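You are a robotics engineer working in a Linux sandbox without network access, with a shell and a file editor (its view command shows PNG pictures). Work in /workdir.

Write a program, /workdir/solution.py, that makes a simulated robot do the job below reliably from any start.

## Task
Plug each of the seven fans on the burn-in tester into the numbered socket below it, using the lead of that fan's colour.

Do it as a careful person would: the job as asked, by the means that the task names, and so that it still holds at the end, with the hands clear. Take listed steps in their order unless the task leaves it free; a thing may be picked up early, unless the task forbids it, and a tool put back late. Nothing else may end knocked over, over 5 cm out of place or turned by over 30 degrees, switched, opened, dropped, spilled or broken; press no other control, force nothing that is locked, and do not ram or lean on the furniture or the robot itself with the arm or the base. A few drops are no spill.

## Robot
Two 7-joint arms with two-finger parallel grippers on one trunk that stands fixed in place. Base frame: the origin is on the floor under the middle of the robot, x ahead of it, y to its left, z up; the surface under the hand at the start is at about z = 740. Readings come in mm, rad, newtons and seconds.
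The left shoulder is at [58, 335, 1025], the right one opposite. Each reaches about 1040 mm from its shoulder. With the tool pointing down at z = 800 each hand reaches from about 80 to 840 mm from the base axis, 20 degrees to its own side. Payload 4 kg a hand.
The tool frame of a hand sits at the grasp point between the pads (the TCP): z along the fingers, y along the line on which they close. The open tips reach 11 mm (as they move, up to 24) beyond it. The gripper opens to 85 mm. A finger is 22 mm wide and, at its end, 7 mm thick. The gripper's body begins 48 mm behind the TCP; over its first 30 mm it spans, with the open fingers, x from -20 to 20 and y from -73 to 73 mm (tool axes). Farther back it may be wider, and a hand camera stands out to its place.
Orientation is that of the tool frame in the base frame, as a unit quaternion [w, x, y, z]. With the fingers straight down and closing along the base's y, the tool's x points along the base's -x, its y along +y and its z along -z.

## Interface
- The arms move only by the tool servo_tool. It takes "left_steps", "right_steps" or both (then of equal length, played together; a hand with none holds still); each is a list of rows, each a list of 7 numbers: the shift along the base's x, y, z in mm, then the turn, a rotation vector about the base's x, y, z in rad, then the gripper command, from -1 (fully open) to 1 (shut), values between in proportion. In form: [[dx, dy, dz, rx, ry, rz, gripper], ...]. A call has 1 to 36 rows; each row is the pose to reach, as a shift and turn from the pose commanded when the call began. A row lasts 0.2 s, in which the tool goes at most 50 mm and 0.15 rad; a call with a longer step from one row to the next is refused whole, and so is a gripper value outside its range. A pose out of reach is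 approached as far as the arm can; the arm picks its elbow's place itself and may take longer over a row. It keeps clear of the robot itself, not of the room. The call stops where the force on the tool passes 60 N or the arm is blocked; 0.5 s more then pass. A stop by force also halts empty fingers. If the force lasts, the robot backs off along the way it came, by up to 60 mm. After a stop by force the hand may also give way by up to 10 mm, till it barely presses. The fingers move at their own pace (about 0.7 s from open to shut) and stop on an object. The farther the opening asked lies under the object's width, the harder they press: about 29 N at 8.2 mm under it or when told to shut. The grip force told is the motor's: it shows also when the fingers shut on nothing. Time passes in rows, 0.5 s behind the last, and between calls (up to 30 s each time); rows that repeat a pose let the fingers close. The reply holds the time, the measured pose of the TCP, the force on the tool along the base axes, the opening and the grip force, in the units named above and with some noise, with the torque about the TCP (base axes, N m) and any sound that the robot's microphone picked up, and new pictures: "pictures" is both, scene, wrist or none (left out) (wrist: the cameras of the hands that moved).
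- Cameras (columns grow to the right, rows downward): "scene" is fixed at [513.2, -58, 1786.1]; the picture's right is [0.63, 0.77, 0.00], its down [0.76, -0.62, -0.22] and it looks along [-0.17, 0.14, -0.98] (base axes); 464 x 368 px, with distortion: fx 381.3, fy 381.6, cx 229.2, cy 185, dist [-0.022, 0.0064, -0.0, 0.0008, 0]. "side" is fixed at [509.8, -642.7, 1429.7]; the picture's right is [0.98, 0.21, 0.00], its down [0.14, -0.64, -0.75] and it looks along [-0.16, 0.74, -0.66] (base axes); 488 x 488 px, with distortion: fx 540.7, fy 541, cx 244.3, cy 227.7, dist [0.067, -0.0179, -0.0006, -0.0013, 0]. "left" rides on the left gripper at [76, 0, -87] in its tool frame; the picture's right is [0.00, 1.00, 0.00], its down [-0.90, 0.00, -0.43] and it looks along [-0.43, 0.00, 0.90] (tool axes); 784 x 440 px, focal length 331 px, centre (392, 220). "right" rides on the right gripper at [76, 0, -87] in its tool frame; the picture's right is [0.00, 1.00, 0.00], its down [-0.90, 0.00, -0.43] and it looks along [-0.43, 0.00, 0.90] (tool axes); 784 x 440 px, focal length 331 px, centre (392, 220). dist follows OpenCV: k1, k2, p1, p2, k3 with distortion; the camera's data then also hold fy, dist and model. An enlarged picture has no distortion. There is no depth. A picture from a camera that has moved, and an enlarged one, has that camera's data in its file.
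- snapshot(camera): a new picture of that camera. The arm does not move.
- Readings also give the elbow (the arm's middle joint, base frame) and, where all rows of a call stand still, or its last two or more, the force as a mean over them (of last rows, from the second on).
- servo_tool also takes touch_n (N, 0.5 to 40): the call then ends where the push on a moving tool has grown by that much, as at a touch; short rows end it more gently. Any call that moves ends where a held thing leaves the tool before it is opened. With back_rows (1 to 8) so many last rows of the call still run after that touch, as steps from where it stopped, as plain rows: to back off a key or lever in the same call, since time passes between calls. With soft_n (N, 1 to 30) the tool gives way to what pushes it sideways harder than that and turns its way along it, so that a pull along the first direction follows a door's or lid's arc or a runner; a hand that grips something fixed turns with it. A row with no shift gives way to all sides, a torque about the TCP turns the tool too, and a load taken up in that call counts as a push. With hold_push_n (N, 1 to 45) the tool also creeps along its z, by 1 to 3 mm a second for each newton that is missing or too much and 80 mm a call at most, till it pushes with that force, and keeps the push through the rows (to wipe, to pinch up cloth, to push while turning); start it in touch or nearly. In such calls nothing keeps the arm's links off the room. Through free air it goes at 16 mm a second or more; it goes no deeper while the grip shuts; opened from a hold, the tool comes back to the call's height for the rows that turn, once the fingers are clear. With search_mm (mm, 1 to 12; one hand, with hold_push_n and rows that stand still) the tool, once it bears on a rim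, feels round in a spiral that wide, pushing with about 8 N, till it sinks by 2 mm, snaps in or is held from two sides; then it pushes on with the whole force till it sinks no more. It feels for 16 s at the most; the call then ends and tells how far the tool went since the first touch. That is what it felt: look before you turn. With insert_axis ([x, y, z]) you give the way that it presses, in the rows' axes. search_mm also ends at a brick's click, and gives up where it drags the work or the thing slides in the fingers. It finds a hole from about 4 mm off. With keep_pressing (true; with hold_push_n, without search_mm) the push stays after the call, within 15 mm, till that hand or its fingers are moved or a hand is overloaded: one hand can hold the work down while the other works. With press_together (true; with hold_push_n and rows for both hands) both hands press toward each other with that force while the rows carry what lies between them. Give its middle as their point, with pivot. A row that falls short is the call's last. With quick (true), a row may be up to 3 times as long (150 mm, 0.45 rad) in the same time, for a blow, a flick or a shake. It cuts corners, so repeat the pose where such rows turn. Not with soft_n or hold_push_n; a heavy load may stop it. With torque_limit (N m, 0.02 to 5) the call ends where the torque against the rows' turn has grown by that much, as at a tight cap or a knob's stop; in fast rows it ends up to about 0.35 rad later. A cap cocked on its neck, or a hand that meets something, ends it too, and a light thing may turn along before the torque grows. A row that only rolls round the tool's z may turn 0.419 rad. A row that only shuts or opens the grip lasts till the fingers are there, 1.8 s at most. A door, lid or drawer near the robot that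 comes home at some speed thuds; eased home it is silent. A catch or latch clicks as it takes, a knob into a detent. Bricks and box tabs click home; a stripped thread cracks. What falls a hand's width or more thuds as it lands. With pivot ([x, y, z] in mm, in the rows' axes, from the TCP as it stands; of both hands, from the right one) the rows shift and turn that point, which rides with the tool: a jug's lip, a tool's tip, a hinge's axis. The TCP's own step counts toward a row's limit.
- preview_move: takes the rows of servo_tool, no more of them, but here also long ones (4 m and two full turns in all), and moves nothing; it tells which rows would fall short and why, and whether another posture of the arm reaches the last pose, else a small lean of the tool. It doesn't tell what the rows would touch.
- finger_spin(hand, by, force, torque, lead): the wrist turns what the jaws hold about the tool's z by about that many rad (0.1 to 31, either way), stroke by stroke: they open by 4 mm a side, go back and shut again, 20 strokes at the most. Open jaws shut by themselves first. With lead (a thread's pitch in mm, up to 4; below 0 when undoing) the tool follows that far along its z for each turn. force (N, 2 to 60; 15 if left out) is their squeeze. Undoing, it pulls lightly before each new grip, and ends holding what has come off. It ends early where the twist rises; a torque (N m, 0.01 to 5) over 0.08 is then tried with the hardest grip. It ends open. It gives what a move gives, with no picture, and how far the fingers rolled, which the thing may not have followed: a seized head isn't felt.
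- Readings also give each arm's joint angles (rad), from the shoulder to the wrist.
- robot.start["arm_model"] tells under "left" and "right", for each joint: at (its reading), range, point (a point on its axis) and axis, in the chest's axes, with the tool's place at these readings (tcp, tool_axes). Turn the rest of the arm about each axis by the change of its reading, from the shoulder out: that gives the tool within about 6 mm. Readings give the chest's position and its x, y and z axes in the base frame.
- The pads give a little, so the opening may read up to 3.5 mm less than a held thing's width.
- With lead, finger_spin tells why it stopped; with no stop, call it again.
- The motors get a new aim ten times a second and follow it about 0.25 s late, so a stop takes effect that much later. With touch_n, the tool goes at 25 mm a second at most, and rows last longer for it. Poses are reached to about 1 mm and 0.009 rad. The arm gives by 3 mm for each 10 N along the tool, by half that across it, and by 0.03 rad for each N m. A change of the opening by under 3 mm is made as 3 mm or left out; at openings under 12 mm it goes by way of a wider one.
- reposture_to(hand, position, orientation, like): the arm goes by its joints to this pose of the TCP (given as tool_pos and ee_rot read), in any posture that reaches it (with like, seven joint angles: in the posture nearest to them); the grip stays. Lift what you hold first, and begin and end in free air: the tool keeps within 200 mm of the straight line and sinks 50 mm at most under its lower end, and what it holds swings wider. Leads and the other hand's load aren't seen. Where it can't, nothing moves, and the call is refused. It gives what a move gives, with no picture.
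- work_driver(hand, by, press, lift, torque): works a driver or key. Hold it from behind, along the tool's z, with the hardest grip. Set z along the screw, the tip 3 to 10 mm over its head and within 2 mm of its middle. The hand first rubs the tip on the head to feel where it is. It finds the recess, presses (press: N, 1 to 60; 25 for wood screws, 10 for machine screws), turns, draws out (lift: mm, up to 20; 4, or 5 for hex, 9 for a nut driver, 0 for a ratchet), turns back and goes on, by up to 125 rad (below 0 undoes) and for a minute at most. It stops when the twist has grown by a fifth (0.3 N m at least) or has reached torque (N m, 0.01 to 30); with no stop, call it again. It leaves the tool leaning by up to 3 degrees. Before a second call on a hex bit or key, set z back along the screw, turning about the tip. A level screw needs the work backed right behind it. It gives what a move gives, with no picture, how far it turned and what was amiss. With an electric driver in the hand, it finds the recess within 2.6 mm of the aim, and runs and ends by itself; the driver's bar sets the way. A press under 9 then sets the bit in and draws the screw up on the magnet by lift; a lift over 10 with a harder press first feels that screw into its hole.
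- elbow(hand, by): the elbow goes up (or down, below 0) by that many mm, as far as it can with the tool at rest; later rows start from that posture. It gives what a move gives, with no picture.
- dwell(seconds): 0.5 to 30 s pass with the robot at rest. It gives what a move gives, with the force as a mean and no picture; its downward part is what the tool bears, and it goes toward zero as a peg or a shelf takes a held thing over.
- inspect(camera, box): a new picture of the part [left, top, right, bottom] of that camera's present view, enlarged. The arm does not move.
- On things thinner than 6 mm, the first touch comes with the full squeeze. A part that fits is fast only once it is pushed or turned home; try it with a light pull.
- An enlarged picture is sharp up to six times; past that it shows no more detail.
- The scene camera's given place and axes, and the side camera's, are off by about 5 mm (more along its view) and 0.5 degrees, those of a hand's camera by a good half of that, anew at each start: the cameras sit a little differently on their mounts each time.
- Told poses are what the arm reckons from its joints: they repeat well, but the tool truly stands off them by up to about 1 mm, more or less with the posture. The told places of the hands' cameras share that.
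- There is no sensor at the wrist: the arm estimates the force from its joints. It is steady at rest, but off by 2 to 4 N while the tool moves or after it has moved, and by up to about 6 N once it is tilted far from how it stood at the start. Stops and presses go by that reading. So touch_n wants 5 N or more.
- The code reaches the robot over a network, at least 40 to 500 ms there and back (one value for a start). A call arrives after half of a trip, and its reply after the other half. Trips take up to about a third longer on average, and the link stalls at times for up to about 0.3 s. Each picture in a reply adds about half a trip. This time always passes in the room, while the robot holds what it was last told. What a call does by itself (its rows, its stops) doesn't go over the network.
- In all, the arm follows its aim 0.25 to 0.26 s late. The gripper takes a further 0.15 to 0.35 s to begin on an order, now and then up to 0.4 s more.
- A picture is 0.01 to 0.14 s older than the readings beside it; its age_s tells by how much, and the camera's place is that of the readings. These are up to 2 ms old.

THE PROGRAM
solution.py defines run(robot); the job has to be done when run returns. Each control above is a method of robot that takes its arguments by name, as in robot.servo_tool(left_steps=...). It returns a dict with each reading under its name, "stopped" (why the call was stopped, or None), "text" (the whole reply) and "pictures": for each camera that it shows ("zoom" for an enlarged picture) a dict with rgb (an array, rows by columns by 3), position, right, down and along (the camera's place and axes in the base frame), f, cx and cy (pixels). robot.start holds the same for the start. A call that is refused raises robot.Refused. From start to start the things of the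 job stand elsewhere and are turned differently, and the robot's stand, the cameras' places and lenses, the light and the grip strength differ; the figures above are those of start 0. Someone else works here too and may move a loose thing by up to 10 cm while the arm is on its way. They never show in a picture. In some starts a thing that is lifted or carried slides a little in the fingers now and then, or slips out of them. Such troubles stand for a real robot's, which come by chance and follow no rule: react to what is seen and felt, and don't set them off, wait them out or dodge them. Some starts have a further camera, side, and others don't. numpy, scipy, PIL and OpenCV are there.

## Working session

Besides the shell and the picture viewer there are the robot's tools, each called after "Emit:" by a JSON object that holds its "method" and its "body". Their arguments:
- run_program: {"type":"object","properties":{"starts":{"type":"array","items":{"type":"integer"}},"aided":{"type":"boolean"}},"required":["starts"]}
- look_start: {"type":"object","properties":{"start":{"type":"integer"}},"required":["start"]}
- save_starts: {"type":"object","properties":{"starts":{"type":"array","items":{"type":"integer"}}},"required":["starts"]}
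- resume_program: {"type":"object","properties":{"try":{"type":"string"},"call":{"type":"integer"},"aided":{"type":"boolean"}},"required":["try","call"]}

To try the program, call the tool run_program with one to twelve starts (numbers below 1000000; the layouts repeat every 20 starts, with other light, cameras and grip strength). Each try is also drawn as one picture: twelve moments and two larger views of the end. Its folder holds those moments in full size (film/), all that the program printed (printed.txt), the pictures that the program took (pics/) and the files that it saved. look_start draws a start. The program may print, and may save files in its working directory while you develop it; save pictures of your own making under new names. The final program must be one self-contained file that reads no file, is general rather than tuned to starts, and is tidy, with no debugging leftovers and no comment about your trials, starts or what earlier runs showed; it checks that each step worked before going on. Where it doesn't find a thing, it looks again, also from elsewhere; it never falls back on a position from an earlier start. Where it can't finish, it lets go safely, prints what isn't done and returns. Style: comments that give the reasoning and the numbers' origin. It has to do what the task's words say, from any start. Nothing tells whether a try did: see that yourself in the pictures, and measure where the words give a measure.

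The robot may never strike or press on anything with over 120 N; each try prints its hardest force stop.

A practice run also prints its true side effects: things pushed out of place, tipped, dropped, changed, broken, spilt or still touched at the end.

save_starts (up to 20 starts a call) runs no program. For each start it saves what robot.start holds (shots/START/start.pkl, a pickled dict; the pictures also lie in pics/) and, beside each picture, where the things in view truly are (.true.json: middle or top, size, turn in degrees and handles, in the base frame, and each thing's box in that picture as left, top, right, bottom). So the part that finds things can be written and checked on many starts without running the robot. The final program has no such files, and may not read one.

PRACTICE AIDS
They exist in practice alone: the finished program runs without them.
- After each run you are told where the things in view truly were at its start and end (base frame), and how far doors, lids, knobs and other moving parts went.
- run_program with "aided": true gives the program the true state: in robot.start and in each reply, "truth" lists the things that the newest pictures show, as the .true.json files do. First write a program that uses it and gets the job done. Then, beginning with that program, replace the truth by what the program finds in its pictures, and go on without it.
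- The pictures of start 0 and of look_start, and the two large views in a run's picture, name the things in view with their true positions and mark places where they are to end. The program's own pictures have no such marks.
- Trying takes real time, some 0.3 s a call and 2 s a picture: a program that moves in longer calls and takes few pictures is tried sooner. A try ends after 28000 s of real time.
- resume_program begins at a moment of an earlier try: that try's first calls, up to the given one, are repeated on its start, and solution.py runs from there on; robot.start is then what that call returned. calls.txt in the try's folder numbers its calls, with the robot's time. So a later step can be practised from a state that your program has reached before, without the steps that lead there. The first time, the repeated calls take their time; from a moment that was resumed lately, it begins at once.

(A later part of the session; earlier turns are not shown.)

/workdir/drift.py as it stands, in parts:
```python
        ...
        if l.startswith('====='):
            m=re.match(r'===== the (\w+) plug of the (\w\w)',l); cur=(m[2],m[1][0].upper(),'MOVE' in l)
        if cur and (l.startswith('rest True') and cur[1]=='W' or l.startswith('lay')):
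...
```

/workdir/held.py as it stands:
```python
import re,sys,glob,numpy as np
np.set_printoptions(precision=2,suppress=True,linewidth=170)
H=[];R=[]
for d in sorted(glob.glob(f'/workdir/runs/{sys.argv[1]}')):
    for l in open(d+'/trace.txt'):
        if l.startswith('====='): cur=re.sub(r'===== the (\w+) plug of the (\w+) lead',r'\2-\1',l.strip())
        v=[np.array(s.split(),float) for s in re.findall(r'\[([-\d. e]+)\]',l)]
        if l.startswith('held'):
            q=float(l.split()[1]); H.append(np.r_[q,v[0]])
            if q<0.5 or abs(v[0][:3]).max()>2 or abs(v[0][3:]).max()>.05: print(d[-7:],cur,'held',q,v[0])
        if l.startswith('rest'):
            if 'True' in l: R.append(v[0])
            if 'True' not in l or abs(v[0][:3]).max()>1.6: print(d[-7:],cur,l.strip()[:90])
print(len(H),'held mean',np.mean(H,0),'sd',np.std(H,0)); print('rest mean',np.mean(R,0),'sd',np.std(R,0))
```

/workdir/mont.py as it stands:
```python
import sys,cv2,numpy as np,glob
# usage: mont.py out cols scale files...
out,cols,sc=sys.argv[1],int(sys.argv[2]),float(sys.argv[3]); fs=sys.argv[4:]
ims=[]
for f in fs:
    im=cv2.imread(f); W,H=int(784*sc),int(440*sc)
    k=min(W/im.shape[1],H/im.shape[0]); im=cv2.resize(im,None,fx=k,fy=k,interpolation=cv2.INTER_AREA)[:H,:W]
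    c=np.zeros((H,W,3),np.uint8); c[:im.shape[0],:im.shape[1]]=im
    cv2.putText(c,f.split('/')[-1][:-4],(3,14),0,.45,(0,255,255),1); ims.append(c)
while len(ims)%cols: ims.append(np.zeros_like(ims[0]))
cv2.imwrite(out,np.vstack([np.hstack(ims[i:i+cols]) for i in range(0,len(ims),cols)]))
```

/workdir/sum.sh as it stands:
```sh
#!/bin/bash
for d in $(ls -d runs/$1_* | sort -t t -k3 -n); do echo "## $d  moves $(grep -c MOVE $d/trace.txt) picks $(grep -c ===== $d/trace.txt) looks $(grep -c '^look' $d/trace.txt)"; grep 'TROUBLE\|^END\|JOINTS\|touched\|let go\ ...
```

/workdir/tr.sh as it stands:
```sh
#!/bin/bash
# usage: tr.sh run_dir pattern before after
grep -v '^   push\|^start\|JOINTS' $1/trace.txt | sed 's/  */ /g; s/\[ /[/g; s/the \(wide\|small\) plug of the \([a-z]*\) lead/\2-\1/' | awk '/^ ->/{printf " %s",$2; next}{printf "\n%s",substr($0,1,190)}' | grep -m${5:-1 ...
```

Emit:
{"method": "run_program", "body": {"starts": [1,2,4,6,9,15]}}

```text
start 1: the program ran to its end; ended at 644 s after 385 calls; force stops 0; side effects: none; picture: runs/020_start1/film.png
truly, at the start (base frame, mm): test lead middle [295.0, 238.0, 743.0]; wide plug middle [375.0, 239.0, 744.0], turned -106.0 degrees; small plug middle [360.0, 193.0, 745.0], turned -108.0 degrees; test lead middle [356.0, 188.0, 742.0]; wide plug middle [434.0, 202.0, 744.0], turned -95.0 degrees; small plug middle [430.0, 162.0, 744.0], turned -94.0 degrees; test lead middle [321.0, 61.0, 742.0]; wide plug middle [395.0, 88.0, 744.0], turned -84.0 degrees; small plug middle [399.0, 48.0, 744.0], turned -84.0 degrees; test lead middle [363.0, -26.0, 742.0]; wide plug middle [438.0, -3.0, 744.0], turned -88.0 degrees; small plug middle [439.0, -43.0, 744.0], turned -88.0 degrees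; test lead middle [306.0, -105.0, 742.0]; wide plug middle [381.0, -80.0, 744.0], turned -86.0 degrees; small plug middle [384.0, -119.0, 744.0], turned -86.0 degrees; test lead middle [351.0, -175.0, 742.0]
truly, at the end (base frame, mm): test lead middle [430.0, 202.0, 796.0]; wide plug middle [474.0, 240.0, 770.0], turned -90.0 degrees; small plug middle [524.0, 200.0, 822.0], turned -90.0 degrees; test lead middle [436.0, 125.0, 787.0]; wide plug middle [474.0, 160.0, 770.0], turned -90.0 degrees; small plug middle [524.0, 120.0, 822.0], turned -90.0 degrees; test lead middle [432.0, 41.0, 787.0]; wide plug middle [474.0, 80.0, 770.0], turned -90.0 degrees; small plug middle [524.0, 40.0, 822.0], turned -90.0 degrees; test lead middle [444.0, -154.0, 755.0]; wide plug middle [375.0, -171.0, 744.0], turned 45.0 degrees; small plug middle [430.0, -60.0, 762.0], turned -99.0 degrees; test lead middle [433.0, -120.0, 785.0]; wide plug middle [474.0, -80.0, 770.0], turned -90.0 degrees; small plug middle [524.0, -120.0, 822.0], turned -90.0 degrees; test lead middle [432.0, -198.0, 788.0]
Trouble with the pink lead: something held it back.

start 2: the program ran to its end; ended at 663 s after 390 calls; force stops 0; side effects: none; picture: runs/020_start2/film.png
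truly, at the start (base frame, mm): test lead middle [493.0, 320.0, 742.0]; wide plug middle [572.0, 328.0, 744.0], turned -100.0 degrees; small plug middle [565.0, 288.0, 744.0], turned -100.0 degrees; test lead middle [498.0, 198.0, 742.0]; wide plug middle [574.0, 216.0, 744.0], turned -92.0 degrees; small plug middle [573.0, 176.0, 744.0], turned -92.0 degrees; test lead middle [527.0, 119.0, 742.0]; wide plug middle [603.0, 144.0, 744.0], turned -87.0 degrees; small plug middle [605.0, 104.0, 744.0], turned -87.0 degrees; test lead middle [511.0, 66.0, 742.0]; wide plug middle [590.0, 66.0, 744.0], turned -105.0 degrees; small plug middle [580.0, 27.0, 744.0], turned -105.0 degrees; test lead middle [450.0, -63.0, 742.0]; wide plug middle [525.0, -38.0, 744.0], turned -86.0 degrees; small plug middle [527.0, -78.0, 744.0], turned -86.0 degrees; test lead middle [511.0, -108.0, 742.0]
truly, at the end (base frame, mm): test lead middle [580.0, 252.0, 797.0]; wide plug middle [624.0, 290.0, 770.0], turned -90.0 degrees; small plug middle [674.0, 250.0, 822.0], turned -90.0 degrees; test lead middle [580.0, 172.0, 798.0]; wide plug middle [624.0, 210.0, 770.0], turned -90.0 degrees; small plug middle [674.0, 170.0, 822.0], turned -90.0 degrees; test lead middle [579.0, 92.0, 797.0]; wide plug middle [624.0, 130.0, 770.0], turned -90.0 degrees; small plug middle [674.0, 90.0, 822.0], turned -90.0 degrees; test lead middle [583.0, 13.0, 791.0]; wide plug middle [624.0, 50.0, 770.0], turned -90.0 degrees; small plug middle [674.0, 10.0, 822.0], turned -90.0 degrees; test lead middle [579.0, -68.0, 797.0]; wide plug middle [624.0, -30.0, 770.0], turned -90.0 degrees; small plug middle [674.0, -70.0, 822.0], turned -90.0 degrees; test lead middle [581.0, -151.0, 798.0]

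start 4: the program ran to its end; ended at 697 s after 383 calls; force stops 0; side effects: none; picture: runs/020_start4/film.png
truly, at the start (base frame, mm): test lead middle [322.0, 401.0, 742.0]; wide plug middle [401.0, 396.0, 744.0], turned -109.0 degrees; small plug middle [387.0, 358.0, 744.0], turned -109.0 degrees; test lead middle [283.0, 247.0, 742.0]; wide plug middle [361.0, 261.0, 744.0], turned -95.0 degrees; small plug middle [357.0, 221.0, 744.0], turned -95.0 degrees; test lead middle [319.0, 170.0, 742.0]; wide plug middle [397.0, 185.0, 744.0], turned -93.0 degrees; small plug middle [394.0, 146.0, 744.0], turned -93.0 degrees; test lead middle [317.0, 50.0, 742.0]; wide plug middle [377.0, 95.0, 744.0], turned -60.0 degrees; small plug middle [397.0, 60.0, 744.0], turned -60.0 degrees; test lead middle [290.0, -5.0, 743.0]; wide plug middle [363.0, 14.0, 744.0], turned -85.0 degrees; small plug middle [366.0, -26.0, 744.0], turned -85.0 degrees; test lead middle [222.0, -41.0, 742.0]
truly, at the end (base frame, mm): test lead middle [373.0, 272.0, 786.0]; wide plug middle [421.0, 338.0, 771.0], turned -84.0 degrees; small plug middle [435.0, 287.0, 798.0], turned -69.0 degrees; test lead middle [384.0, 220.0, 784.0]; wide plug middle [424.0, 260.0, 770.0], turned -90.0 degrees; small plug middle [474.0, 220.0, 821.0], turned -90.0 degrees; test lead middle [381.0, 142.0, 791.0]; wide plug middle [424.0, 180.0, 770.0], turned -90.0 degrees; small plug middle [474.0, 140.0, 822.0], turned -90.0 degrees; test lead middle [377.0, 72.0, 798.0]; wide plug middle [424.0, 100.0, 770.0], turned -90.0 degrees; small plug middle [474.0, 60.0, 822.0], turned -90.0 degrees; test lead middle [394.0, -30.0, 779.0]; wide plug middle [424.0, 20.0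, 770.0], turned -90.0 degrees; small plug middle [474.0, -20.0, 823.0], turned -90.0 degrees; test lead middle [382.0, -100.0, 792.0]
Trouble with the white lead: the fingers shut to 0.0 mm.
Trouble with the white lead: the fingers shut to 0.0 mm.
Trouble with the white lead: the fingers shut to 0.0 mm.

start 6: the program ran to its end; ended at 669 s after 373 calls; force stops 0; side effects: none; picture: runs/020_start6/film.png
truly, at the start (base frame, mm): test lead middle [331.0, 259.0, 742.0]; wide plug middle [405.0, 288.0, 744.0], turned -84.0 degrees; small plug middle [409.0, 249.0, 744.0], turned -84.0 degrees; test lead middle [357.0, 167.0, 742.0]; wide plug middle [426.0, 206.0, 744.0], turned -76.0 degrees; small plug middle [436.0, 167.0, 744.0], turned -76.0 degrees; test lead middle [423.0, 102.0, 742.0]; wide plug middle [494.0, 138.0, 744.0], turned -78.0 degrees; small plug middle [502.0, 99.0, 744.0], turned -78.0 degrees; test lead middle [354.0, 43.0, 743.0]; wide plug middle [430.0, 63.0, 744.0], turned -91.0 degrees; small plug middle [430.0, 22.0, 745.0], turned -91.0 degrees; test lead middle [425.0, 26.0, 742.0]; wide plug middle [501.0, 47.0, 744.0], turned -89.0 degrees; small plug middle [501.0, 7.0, 744.0], turned -89.0 degrees; test lead middle [396.0, -166.0, 742.0]
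truly, at the end (base frame, mm): test lead middle [489.0, 254.0, 789.0]; wide plug middle [524.0, 290.0, 770.0], turned -90.0 degrees; small plug middle [573.0, 250.0, 822.0], turned -92.0 degrees; test lead middle [480.0, 172.0, 797.0]; wide plug middle [524.0, 210.0, 770.0], turned -90.0 degrees; small plug middle [574.0, 170.0, 822.0], turned -90.0 degrees; test lead middle [480.0, 92.0, 796.0]; wide plug middle [524.0, 130.0, 770.0], turned -90.0 degrees; small plug middle [574.0, 90.0, 822.0], turned -90.0 degrees; test lead middle [480.0, 11.0, 794.0]; wide plug middle [524.0, 50.0, 770.0], turned -90.0 degrees; small plug middle [574.0, 10.0, 821.0], turned -90.0 degrees; test lead middle [519.0, -82.0, 788.0]; wide plug middle [524.0, -30.0, 770.0], turned -90.0 degrees; small plug middle [574.0, -70.0, 822.0], turned -90.0 degrees; test lead middle [479.0, -142.0, 795.0]

start 9: the program ran to its end; ended at 728 s after 407 calls; force stops 0; side effects: none; picture: runs/020_start9/film.png
truly, at the start (base frame, mm): test lead middle [379.0, 298.0, 742.0]; wide plug middle [445.0, 345.0, 744.0], turned -69.0 degrees; small plug middle [455.0, 305.0, 744.0], turned -69.0 degrees; test lead middle [348.0, 245.0, 743.0]; wide plug middle [426.0, 241.0, 745.0], turned -108.0 degrees; small plug middle [415.0, 207.0, 744.0], turned -104.0 degrees; test lead middle [442.0, 200.0, 742.0]; wide plug middle [495.0, 262.0, 744.0], turned -81.0 degrees; small plug middle [501.0, 222.0, 744.0], turned -81.0 degrees; test lead middle [394.0, 79.0, 742.0]; wide plug middle [471.0, 96.0, 744.0], turned -93.0 degrees; small plug middle [469.0, 56.0, 744.0], turned -93.0 degrees; test lead middle [421.0, -2.0, 742.0]; wide plug middle [499.0, 13.0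, 744.0], turned -94.0 degrees; small plug middle [496.0, -27.0, 744.0], turned -93.0 degrees; test lead middle [355.0, -73.0, 742.0]
truly, at the end (base frame, mm): test lead middle [512.0, 296.0, 784.0]; wide plug middle [524.0, 340.0, 770.0], turned -90.0 degrees; small plug middle [573.0, 302.0, 822.0], turned -97.0 degrees; test lead middle [480.0, 222.0, 798.0]; wide plug middle [524.0, 260.0, 771.0], turned -91.0 degrees; small plug middle [574.0, 220.0, 822.0], turned -90.0 degrees; test lead middle [498.0, 122.0, 796.0]; wide plug middle [524.0, 180.0, 770.0], turned -90.0 degrees; small plug middle [574.0, 140.0, 822.0], turned -90.0 degrees; test lead middle [482.0, 59.0, 788.0]; wide plug middle [524.0, 100.0, 770.0], turned -90.0 degrees; small plug middle [574.0, 60.0, 822.0], turned -90.0 degrees; test lead middle [479.0, -17.0, 797.0]; wide plug middle [524.0, 20.0, 770.0], turned -90.0 degrees; small plug middle [574.0, -20.0, 822.0], turned -90.0 degrees; test lead middle [480.0, -98.0, 797.0]

start 15: the program ran to its end; ended at 988 s after 498 calls; force stops 0; side effects: none; picture: runs/020_start15/film.png
truly, at the start (base frame, mm): test lead middle [431.0, 300.0, 742.0]; wide plug middle [508.0, 281.0, 744.0], turned -119.0 degrees; small plug middle [488.0, 246.0, 744.0], turned -119.0 degrees; test lead middle [399.0, 156.0, 742.0]; wide plug middle [478.0, 164.0, 744.0], turned -99.0 degrees; small plug middle [471.0, 124.0, 744.0], turned -99.0 degrees; test lead middle [390.0, 33.0, 744.0]; wide plug middle [454.0, 82.0, 744.0], turned -66.0 degrees; small plug middle [466.0, 45.0, 744.0], turned -68.0 degrees; test lead middle [393.0, -19.0, 744.0]; wide plug middle [468.0, 0.0, 745.0], turned -90.0 degrees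; small plug middle [470.0, -39.0, 744.0], turned -91.0 degrees; test lead middle [419.0, -82.0, 742.0]; wide plug middle [498.0, -86.0, 744.0], turned -107.0 degrees; small plug middle [486.0, -124.0, 744.0], turned -107.0 degrees; test lead middle [389.0, -190.0, 742.0]
truly, at the end (base frame, mm): test lead middle [436.0, 182.0, 761.0]; wide plug middle [519.0, 238.0, 771.0], turned -81.0 degrees; small plug middle [490.0, 133.0, 748.0], turned -120.0 degrees; test lead middle [439.0, 157.0, 752.0]; wide plug middle [524.0, 160.0, 770.0], turned -90.0 degrees; small plug middle [495.0, 111.0, 744.0], turned -109.0 degrees; test lead middle [451.0, 39.0, 779.0]; wide plug middle [524.0, 80.0, 770.0], turned -90.0 degrees; small plug middle [483.0, 37.0, 757.0], turned -77.0 degrees; test lead middle [483.0, -23.0, 792.0]; wide plug middle [524.0, 0.0, 770.0], turned -90.0 degrees; small plug middle [574.0, -40.0, 822.0], turned -90.0 degrees; test lead middle [503.0, -129.0, 791.0]; wide plug middle [524.0, -80.0, 770.0], turned -90.0 degrees; small plug middle [573.0, -120.0, 823.0], turned -88.0 degrees; test lead middle [482.0, -198.0, 789.0]
Trouble with the blue lead: the fingers met something on their way down.
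Trouble with the blue lead: the fingers met something on their way down.
Trouble with the white lead: something held it back.
Trouble with the yellow lead: it did not snap in.
Trouble with the yellow lead: it was not seen on the table.
Trouble with the blue lead: the fingers met something on their way down.
Trouble with the blue lead: the fingers met something on their way down.
Trouble with the yellow lead: it was not seen on the table.
Trouble with the yellow lead: it was not seen on the table.
Trouble with the blue lead: the fingers met something on their way down.
Trouble with the blue lead: the fingers met something on their way down.
Trouble with the yellow lead: it was not seen on the table.
Trouble with the yellow lead: it was not seen on the table.
Trouble with the blue lead: the fingers met something on their way down.
Trouble with the blue lead: the fingers met something on their way down.
Trouble with the yellow lead: it was not seen on the table.
Trouble with the yellow lead: it was not seen on the table.
Trouble with the blue lead: the fingers met something on their way down.
Trouble with the blue lead: the fingers met something on their way down.
Trouble with the yellow lead: it was not seen on the table.
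Trouble with the yellow lead: it was not seen on the table.
```

```bash
cd /workdir; ./sum.sh 020; python held.py '020_*'
```

```text
## runs/020_start1  moves 6 picks 21 looks 24
      1 TROUBLE pink-small something held it back stopped in row 2 (left hand): the force on the tool changed by as much
      1 let go: something held it back
      1  JOINTS left [428.4 201.2 841.1] [0.96 0.42 0.62 2.41 -1.94 0.08 -1.62]
      1  JOINTS left [498.7 201.2 840.7] [0.48 0.47 0.12 2.21 -2.04 -0.12 -1.47]
      1  JOINTS left [501.6 201.3 840.1] [0.47 0.47 0.11 2.21 -2.04 -0.11 -1.46]
      1  JOINTS left [506.5 201. 840.8] [0.42 0.47 0.05 2.19 -2.06 -0.14 -1.42]
      1  JOINTS left [508.1 200.9 841. ] [0.4 0.48 0.03 2.18 -2.07 -0.15 -1.41]
      1  JOINTS left [512. 200.8 840.9] [0.41 0.48 0.05 2.17 -2.06 -0.14 -1.42]
      1  JOINTS left [512.9 200.9 839.9] [0.41 0.48 0.05 2.17 -2.06 -0.14 -1.42]
      1 END [] 643.7
## runs/020_start2  moves 8 picks 22 looks 25
      1 END [] 663.2
## runs/020_start4  moves 8 picks 22 looks 25
      3 TROUBLE white-small the fingers shut to 0.0 mm None
      1 END [] 697.4
## runs/020_start6  moves 6 picks 20 looks 23
      1  JOINTS left [449.5 430.1 1009.9] [-0.7 0.32 -0.59 1.66 -2.96 -1.23 0.07]
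      1 END [] 668.5
## runs/020_start9  moves 9 picks 23 looks 26
      1 END [] 727.9
## runs/020_start15  moves 4 picks 28 looks 76
      1 touched [0.46 0.05 5.39] [-1.3 0.4 3. ]
      1 TROUBLE blue-small the fingers met something on their way down stopped in row 5 (left hand): the force on the tool changed by as much
      1 touched [1.54 0.08 5.31] [-1.4 0.2 0.9]
      1 TROUBLE blue-small the fingers met something on their way down stopped in row 5 (left hand): the force on the tool changed by as much
      1 TROUBLE white-wide something held it back stopped in row 1 (right hand): the force on the tool changed by as muc
      1 TROUBLE yellow-small it did not snap in None
      1 TROUBLE yellow it was not seen on the table
      1 touched [0.73 0.35 5.07] [-0.3 -1.8 2.7]
      1 TROUBLE blue-small the fingers met something on their way down stopped in row 5 (left hand): the force on the tool changed by as much
      1 touched [0.13 0.69 5.34] [-1.7 0.2 2.1]
      1 TROUBLE blue-small the fingers met something on their way down stopped in row 5 (left hand): the force on the tool changed by as much
      2 TROUBLE yellow it was not seen on the table
      1 touched [0.2 0.66 5.18] [0.3 -1.3 3.2]
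      1 TROUBLE blue-small the fingers met something on their way down stopped in row 5 (left hand): the force on the tool changed by as much
start15 yellow-small  left 588.5 rest False [-1.95 -0.46 -0.23  0.    0.   -0.  ] [-2.9  1.6  1.8]
_start4 white-wide  right 634.1 held 0.14 [0.12 0.58 2.09 0.01 0.01 0.  ]
_start4 white-wide  right 634.1 rest True [-8.16  0.47 -0.71  0.   -0.01  0.  ] [-9.7   0.69  0.5 ]
83 held mean [ 0.93  0.01 -0.12  0.15  0.   -0.01  0.  ] sd [0.16 0.09 0.66 0.55 0.   0.01 0.01]
rest mean [ 0.01  0.03  0.34  0.   -0.   -0.  ] sd [1.02 0.32 0.41 0.   0.   0.  ]
```

```bash
cd /workdir && grep '=====' runs/020_start1/trace.txt | sed 's/===== the \(wide\|small\) plug of the \([a-z]*\) lead/\2-\1/' | awk '{printf "%s%s ", $1, ($2=="MOVE"?"(m)":"")}'; echo; ls runs/020_start1/*look* | wc -l; python - <<'EOF'
import cv2,glob,numpy as np
fs=sorted(glob.glob('/workdir/runs/020_start1/*look*'))[3:]
ims=[]
for f in fs:
    im=cv2.imread(f)[40:400,120:664]; im=cv2.resize(im,None,fx=.5,fy=.5,interpolation=cv2.INTER_AREA); cv2.putText(im,f.split('/')[-1][:4],(3,14),0,.45,(0,255,255),1); ims.append(im)
ims=ims[1:21]
cv2.imwrite('/workdir/v/a.png',np.vstack([np.hstack(ims[i:i+5]) for i in range(0,20,5)]))
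EOF
```

```text
yellow-small(m) yellow-wide yellow-small green-wide green-small purple-small(m) purple-wide(m) purple-wide purple-small white-wide white-small orange-wide(m) orange-small(m) orange-wide orange-small blue-small(m) blue-wide blue-small pink-wide pink-small pink-small 
24
```

View /workdir/v/a.png

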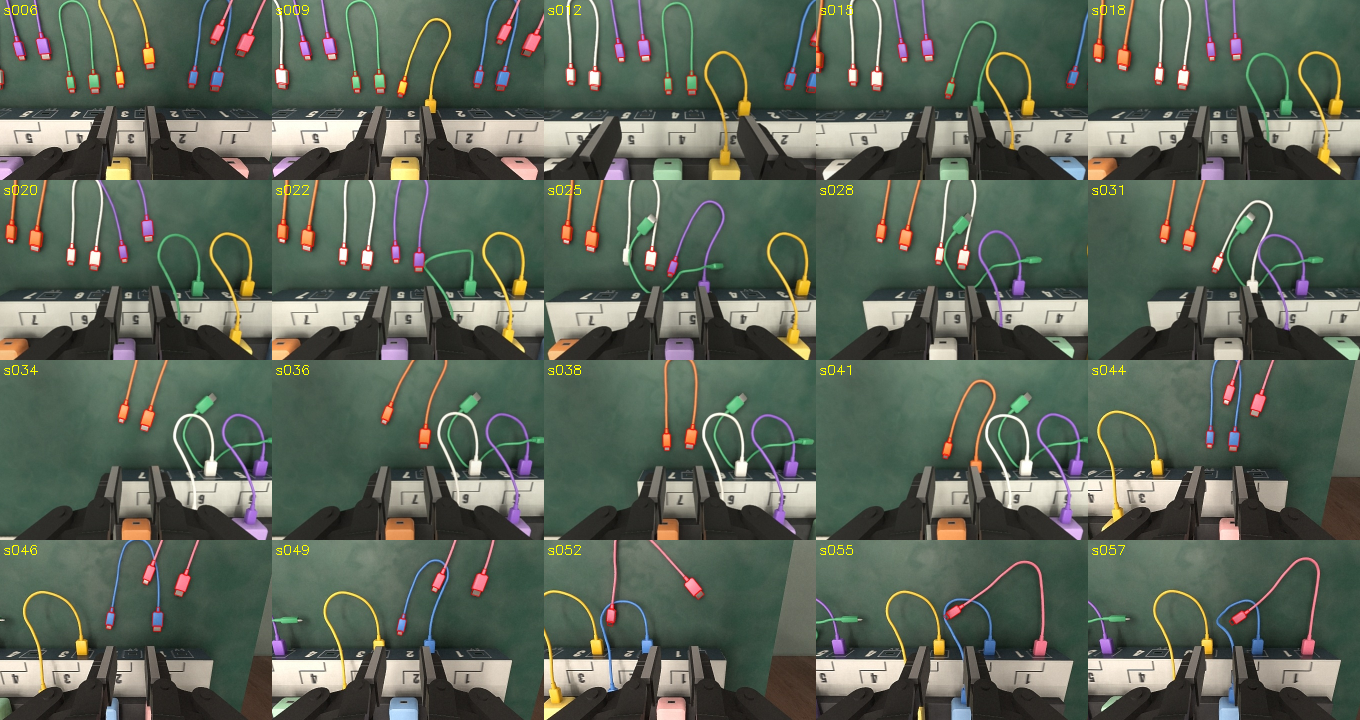

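```bash
cd /workdir && cat > looks.py <<'EOF'
import cv2,glob,numpy as np,sys,re
# usage: looks.py run_dir first last  -> v/a.png of look pictures numbered first..last
d,a,b=sys.argv[1],int(sys.argv[2]),int(sys.argv[3]); sc=float(sys.argv[4]) if len(sys.argv)>4 else .55
fs=[f for f in sorted(glob.glob(d+'/s*look*')) if a<=int(f.split('/')[-1][1:4])<=b]
ims=[]
for f in fs:
    im=cv2.imread(f)[0:330,140:644]; im=cv2.resize(im,None,fx=sc,fy=sc,interpolation=cv2.INTER_AREA); cv2.putText(im,f.split('/')[-1][:4],(3,14),0,.45,(0,255,255),1); ims.append(im)
n=min(len(ims),int(1400/ims[0].shape[1]))
while len(ims)%n: ims.append(ims[0]*0)
cv2.imwrite('/workdir/v/a.png',np.vstack([np.hstack(ims[i:i+n]) for i in range(0,len(ims),n)]))
s=''
for l in open(d+'/trace.txt'):
    if l.startswith('====='): m=re.match(r'===== the (\w+) plug of the (\w\w)',l); s+=' '+m[2]+m[1][0].upper()+('m' if 'MOVE' in l else '')
    if l.startswith('TROUBLE'): s+='!'
    if l.startswith('   -> ') and last.startswith('look'): s+=' '+l.split()[1][1:]
    last=l
print(s)
EOF
python looks.py runs/019_start6 8 46 .65
```

```text
 001 002 003 piW 006 piSm! 008 009 piSm! 011 piSm 013 blW 016 yeW! 018 yeW! 020 puSm 022 puW 025 grW 028 whW 031 orW 034 yeW! 036 yeW! 038 yeW 040 yeW 043 blS yeS grS puS! 051 puS! 053 whS orS piS puS! 061 puS! 063 puS! 065 puS!
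```

View /workdir/v/a.png

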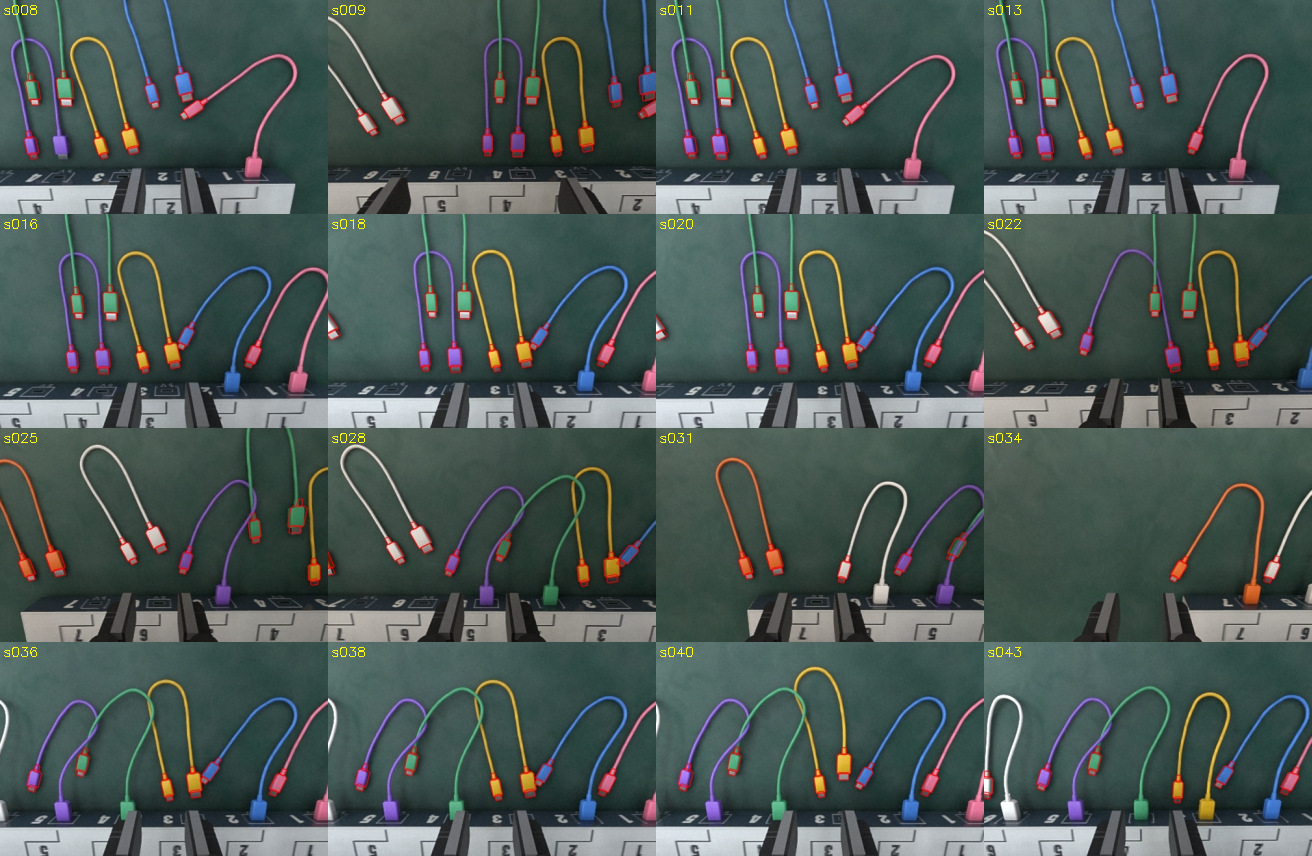

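```bash
cd /workdir && ./tr.sh runs/020_start4 'TROUBLE' 5 16 | cut -c1-150; ./tr.sh runs/020_start15 'TROUBLE' 5 0 | cut -c1-150; python mont.py v/a.png 3 0.58 runs/020_start4/s047* runs/020_start4/s048* runs/020_start4/s057* $(ls runs/020_start15/s0{06,09,12}*)
```

```text
look right -55 -121.66 puW(-72,-6,6,q1.00) puS(-68,-6,6,q1.00) whW(-145,58,15,q0.84) whS(-134,59,14,q0.88) s040
===== white-small MOVE right 472.4
hover 0.88 [-134.14 -140.57 4.56 0.26 0.03 0.01]  s041
grip [-3. -0. 24.02] [0.26 -0. 0.01] 21.5 True 13.37 2.26
shut 0.0 [0.13 -0.2 0.45] [1.5 0.2 2.5]
TROUBLE white-small the fingers shut to 0.0 mm None
look right -55 -121.28 puW(-73,-6,6,q1.00) puS(-68,-6,5,q1.00) whW(-145,58,15,q0.86) whS(-134,60,15,q0.88) s042
===== white-small MOVE right 488.4
hover 0.88 [-134.47 -140.41 4.53 0.26 0.03 0.01]  s043
grip [-3. -0. 24.04] [0.26 -0. 0.01] 21.5 True 13.19 2.25
shut 0.0 [0.06 -0.16 0.55] [0.7 -1.8 3. ]
TROUBLE white-small the fingers shut to 0.0 mm None
look right -55 -105.93 puW(-73,-6,6,q1.00) puS(-68,-6,6,q1.00) whW(-145,58,15,q0.86) whS(-134,59,15,q0.88) s044
===== purple-small MOVE right 504.0
hover 1.0 [-68.49 -125.73 4.36 0.09 0.01 0.01]  s045
grip [-3. -0. 21.24] [0.09 -0. 0.01] 21.5 True 12.93 13.12
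shut 12.5 [0.6 -0.07 0.42] [-0.5 -0.4 1.3]
lay [-52. -120.] 0.0
look right -55 -103.16 puW(-73,-6,5,q1.00) puS(-52,-1,1,q1.00) whW(-146,58,15,q0.86) whS(-134,59,15,q0.88) s046
===== purple-wide right 525.1
hover 1.0 [-73.08 -85.75 4.79 0.09 0.01 -0.01]  s047
grip [-2. 0. 20.87] [0.09 0. -0.01] 26.0 True 9.41 9.83
look left -55 123.91 blS(-40,-9,-18,q1.00) yeW(-82,1,24,q1.00) yeS(-69,5,21,q1.00) grW(-68,-1,0,q0.81) s015
===== blue-small left 190.8
hover 1.0 [-39.63 111.24 4.2 -0.32 0.02 0.01]  s016
grip [-3. -0. 21.47] [-0.32 -0. 0.01] 21.5 True 6.06 7.04
touched [0.46 0.05 5.39] [-1.3 0.4 3. ]
TROUBLE blue-small the fingers met something on their way down stopped in row 5 (left hand): the force on the tool changed by as much
```

```bash
cd /workdir && ls && wc -l src/*.py && cat src/a_head.py src/b_view.py
```

```text
ba0.pkl
ba0.py
ba1.pkl
ba1.py
best_018.py
build.py
dev.py
drift.py
fitdims.py
held.py
looks.py
m2.py
mont.py
old_e_job.py
pics
runs
shots
show.sh
solution.py
src
start0
sum.sh
t3.py
t_det.py
t_det2.py
t_top.py
tr.sh
tri.py
v
vis0.py
xlib.py
   71 src/a_head.py
  197 src/b_view.py
  211 src/c_plug.py
  127 src/d_arm.py
   94 src/e_room.py
  317 src/f_job.py
   21 src/z_dev.py
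 1038 total
"""Plug the seven fans of the burn-in tester into their sockets.

Only the hand cameras are used. All places are in the tester's frame, in mm:
the origin lies on the table under socket 4, x runs into the panel, y to the
left and z up.
"""
from dataclasses import dataclass

import cv2
import numpy as np
from scipy.optimize import linear_sum_assignment
from scipy.spatial.transform import Rotation

# The tester, as triangulated from enlarged hand-camera pictures.
SOCKETS = np.array([[0.0, 240.0 - 80.0 * i, 30.0] for i in range(7)])
PORTS = SOCKETS + [49.6, -40.0, 52.0]   # each fan's port, above its socket
PANEL_TOP = 51.3                        # height of the panel's upper edge
PANEL_LENGTH, PANEL_MIDDLE = 600.0, -20.0
TABLE_Z = 740.0                         # base frame, from the robot's data sheet

# Hues of the leads and their fans in degrees; white has none.
HUES = {"pink": 346, "orange": 21, "yellow": 45, "green": 145,
        "blue": 214, "purple": 266, "white": None}

# The gripper, from its data sheet.
FULL_OPENING = 85.0
FINGER_WIDTH, FINGER_THICKNESS = 22.0, 7.5
TOOL_DOWN = np.diag([-1.0, 1.0, -1.0])  # fingers down, closing along y
FINGER_REACH = 24.0                     # tips beyond the TCP when nearly shut

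# The hand cameras in the tool frame, from their data sheet.
CAMERA_PLACE = np.array([76.0, 0.0, -87.0])
CAMERA_AXES = np.array([[0, 1, 0], [-0.90, 0, -0.43], [-0.43, 0, 0.90]])
CAMERA_FOCAL, CAMERA_CENTRE = 331.0, np.array([392, 220])


class Trouble(Exception):
    """A step did not work; the text says how that showed."""


def turn(yaw=0.0, pitch=0.0, roll=0.0):
    """Rotation matrix; a positive pitch lifts the x axis."""
    return Rotation.from_euler("ZYX", [yaw, -pitch, roll]).as_matrix()


def angles(rotation):
    """Yaw, pitch and roll of a rotation matrix, as `turn` takes them."""
    return Rotation.from_matrix(rotation).as_euler("ZYX") * [1, -1, 1]


def ramp(value, low, high):
    return np.clip((value - low) / (high - low), 0.0, 1.0)


def peak_offset(before, at, after):
    """Where a parabola through three evenly spaced values has its top."""
    return 0.5 * (before - after) / np.minimum(before - 2 * at + after, -1e-9)


def robust_solve(misses, x, prior, spread, rounds):
    """Gauss-Newton from x on misses given in standard deviations; outliers lose
    weight. The result is also held to `prior`, within about `spread`."""
    for _ in range(rounds):
        r = misses(x)
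        jacobian = np.array([(misses(x + 1e-5 * e) - r) / 1e-5 for e in np.eye(len(x))])
        weighted = jacobian / (1 + (r / 2) ** 2)
        x = x - np.linalg.solve(weighted @ jacobian.T + np.diag(spread ** -2.0),
                                weighted @ r + (x - prior) / spread ** 2)
    return x


# ---------------------------------------------------------------- pictures

class View:
    """A hand-camera picture, placed in the frame given by `origin` and `axes`.

    `mount` corrects the camera's told pose: a shift and a turn in its own axes.
    """

    def __init__(self, picture, mount, origin, axes):
        self.picture = picture
        self.rgb = picture["rgb"]
        self.focal = picture["f"]
        self.centre = np.array([picture["cx"], picture["cy"]]) - 0.5  # to pixel indices
        told = np.array([picture["right"], picture["down"], picture["along"]])
        self.place = (picture["position"] + mount[:3] @ told - origin) @ axes
        self.axes = Rotation.from_rotvec(mount[3:]).as_matrix() @ told @ axes
        self.strengths = {}

    def pixels(self, points):
        seen = (np.asarray(points, float) - self.place) @ self.axes.T
        return self.centre + self.focal * seen[..., :2] / np.maximum(seen[..., 2:], 1e-3)

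    def on_plane(self, pixels, axis, value):
        """The points seen at these pixels whose coordinate `axis` is `value`."""
        flat = (np.asarray(pixels, float) - self.centre) / self.focal
        rays = flat @ self.axes[:2] + self.axes[2]
        return self.place + rays * ((value - self.place[axis]) / rays[..., axis:axis + 1])

    def scale(self, point):
        """Pixels per mm at a point."""
        return self.focal / max((np.asarray(point) - self.place) @ self.axes[2], 1.0)

    def shows(self, point, margin):
        u, v = self.pixels(point)
        rows, columns = self.rgb.shape[:2]
        return margin < u < columns - margin and margin < v < rows - margin

    def sample(self, image, points):
        return read_pixels(image, self.pixels(points))

    def strength(self, colour):
        """How strongly each pixel shows a lead's colour, in grey levels.

        It is linear in the pixel's values, so a blurred edge stays in its place.
        """
        if colour not in self.strengths:
            rgb = cv2.GaussianBlur(self.rgb.astype(np.float32), (0, 0), 0.6)
            level = 2 * rgb.min(2) - rgb.max(2) if HUES[colour] is None else chroma(rgb, HUES[colour])[0]
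            self.strengths[colour] = level.astype(np.float32)
        return self.strengths[colour]

    def masks(self):
        """Per colour, 0 to 1: whether a pixel shows that lead rather than the green table."""
        hue, saturation, value = cv2.split(cv2.cvtColor(self.rgb.astype(np.float32), cv2.COLOR_RGB2HSV))
        table = (abs(hue - 155) < 40) & (saturation > 0.12) & (value > 35)
        table[:8, :8] = True    # never empty
        brightness = np.percentile(value[table], 60)
        # The weakest lead has as much chroma as the table has brightness, white is twice
        # as bright and green three times as green; the steps lie about half way.
        steps = {"white": 1.3 * brightness,
                 "green": max(1.9 * np.percentile(self.strength("green")[table], 60), 0.35 * brightness)}
        strongest = np.max([self.strength(colour) for colour in HUES if HUES[colour]], axis=0)
        masks = {}
        for colour in HUES:
            strength = self.strength(colour)
            mask = ramp(strength / steps.get(colour, 0.55 * brightness), 0.75, 1.25)
            masks[colour] = (mask * (strength >= strongest)).astype(np.float32)
        return masks


def read_pixels(image, pixels):
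    pixels = pixels.astype(np.float32)
    return cv2.remap(image, pixels[..., 0], pixels[..., 1], cv2.INTER_LINEAR)


def chroma(rgb, hue):
    """The parts of a colour's chroma along a hue and across it."""
    a = rgb[..., 0] - (rgb[..., 1] + rgb[..., 2]) / 2
    b = (rgb[..., 1] - rgb[..., 2]) * 0.866
    cos, sin = np.cos(np.radians(hue)), np.sin(np.radians(hue))
    return a * cos + b * sin, b * cos - a * sin


def grid(xs, ys, zs):
    """Points of a plane along the axes: two ranges and one number."""
    return np.stack(np.meshgrid(xs, ys, zs, indexing="ij"), -1).squeeze()


# -------------------------------------------------------------- the tester

def find_panel_edge(views):
    """Place and yaw of the long edge between the dark panel and the light top.

    The views are in the base frame. Returns None unless most of the edge shows.
    """
    images = []
    for view in views:
        light = np.log(cv2.GaussianBlur(view.rgb.min(2).astype(np.float32), (0, 0), 1) + 15)
        valid = np.ones_like(light)
        valid[268:] = 0     # the open fingers begin at this row
        images.append(np.dstack([light * valid, valid]))
    plane = grid(np.arange(-250, 300, 2.0), np.arange(-600, 700, 2.0), 0.0)
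    best_score, best = 0.25, None    # an edge seen whole scores up to 0.6
    for yaw in np.radians(np.arange(-15, 15.1, 0.5)):
        points = plane @ turn(yaw).T + [550, 0, TABLE_Z + PANEL_TOP]
        total = sum(view.sample(image, points) for view, image in zip(views, images))
        seen = total[..., 1] > 0.99
        light = total[..., 0] / np.maximum(total[..., 1], 1e-3)
        rise = np.where(seen[8:] & seen[:-8], np.clip(light[8:] - light[:-8], 0, 1) - 0.4, 0)
        score = cv2.blur(rise, (int(PANEL_LENGTH / 2), 7), borderType=cv2.BORDER_CONSTANT)
        i, j = np.unravel_index(score.argmax(), score.shape)
        if score[i, j] > best_score:
            origin = points[i + 4, j] - turn(yaw) @ [0, PANEL_MIDDLE, PANEL_TOP]
            best_score, best = score[i, j], (origin, yaw)
    return best


def match_hole(view, hole, reach_y, reach_z):
    """Where an empty socket or port really shows, as a pixel, or None.

    The upright face round the expected place is resampled and compared with a
    drawing: a white frame and a bright rim round a socket, a dark slot for a port.
    """
    if not view.shows(hole, 12):
        return None
    step = 0.25
    is_socket = hole[2] < PANEL_TOP
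    half_y, half_z = (18.0, 14.5) if is_socket else (8.0, 6.0)

    def face(y, z):
        return grid(0.0, np.arange(-y, y + step / 2, step), np.arange(-z, z + step / 2, step))

    def box(width, height):
        inside = ramp([width / 2, height / 2] - abs(face(half_y, half_z)[..., 1:]), -step / 2, step / 2)
        return inside.prod(-1)

    if is_socket:
        drawing = box(31, 26) - box(28.6, 24) + box(14.6, 6.8) - 1.3 * box(13.4, 5.6)
    else:
        drawing = -box(9.5, 3.7)
    per_mm = np.linalg.norm(view.pixels(hole + np.eye(3)[1:]) - view.pixels(hole), axis=1)
    blur = 0.7 / per_mm / step      # the camera blurs by about 0.7 px
    drawing = cv2.GaussianBlur(drawing.astype(np.float32), (0, 0), sigmaX=blur[1], sigmaY=blur[0])
    seen = view.sample(view.rgb.astype(np.float32).mean(2), hole + face(half_y + reach_y, half_z + reach_z))
    fit = cv2.matchTemplate(seen, drawing, cv2.TM_CCOEFF_NORMED)
    i, j = np.unravel_index(fit.argmax(), fit.shape)
    inner = 0 < i < fit.shape[0] - 1 and 0 < j < fit.shape[1] - 1
    if not inner or fit[i, j] < (0.7 if is_socket else 0.82):
        return None
    shift = [0, (i + peak_offset(*fit[i - 1:i + 2, j])) * step - reach_y,
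             (j + peak_offset(*fit[i, j - 1:j + 2])) * step - reach_z]
    return view.pixels(hole + shift)


def adjust_camera(pictures, origin, yaw):
    """Fit the camera's mount and the tester's pose to the holes in several pictures.

    Returns the mount, the origin, the yaw and how many holes fit within a pixel.
    """
    holes = np.vstack([SOCKETS, PORTS])
    start = np.r_[np.zeros(6), origin, yaw]
    # Mount: a good half of 5 mm and 0.5 degrees (data sheet). Tester: the rough find.
    spread = np.r_[3, 3, 3, 0.006, 0.006, 0.006, 10, 20, 10, 0.03]

    def views(x):
        return [View(picture, x[:6], x[6:9], turn(x[9])) for picture in pictures]

    def misses(x):
        return np.concatenate([(view.pixels(holes[list(found)]) - np.reshape(list(found.values()), (-1, 2)))
                               for view, found in zip(views(x), sightings)])

    x = start
    for reach_y, reach_z, noise in ((25, 14, 2.0), (6, 6, 0.5), (3, 3, 0.3)):
        sightings = [{n: pixel for n, hole in enumerate(holes)
                      if (pixel := match_hole(view, hole, reach_y, reach_z)) is not None}
                     for view in views(x)]
        x = robust_solve(lambda x: misses(x).ravel() / noise, x, start, spread, 8)
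    return x[:6], x[6:9], x[9], int((np.linalg.norm(misses(x), axis=1) < 1).sum())


def fan_colours(views):
    """The colour name of each fan, read beside its port; every name is used once."""
    cost = np.zeros((7, 7))
    for i, port in enumerate(PORTS):
        # The empty port shows, so nothing hides that end face.
        clear = [view for view in views if match_hole(view, port, 3, 3) is not None]
        if not clear:
            raise Trouble(f"fan {i + 1} was not seen")
        patch = port + grid(0.0, [-9.0, -7.0, 7.0, 9.0], [-3.0, 0.0, 3.0, 6.0])
        rgb = np.median([view.sample(view.rgb, patch) for view in clear], axis=(0, 1, 2))
        for j, hue in enumerate(HUES.values()):
            along, across = chroma(rgb / rgb.max(), hue or 0)
            wanted = 0.0 if hue is None else 0.4    # the fans are pastel
            cost[i, j] = (along - wanted) ** 2 + across ** 2
    return [list(HUES)[j] for j in linear_sum_assignment(cost)[1]]
```

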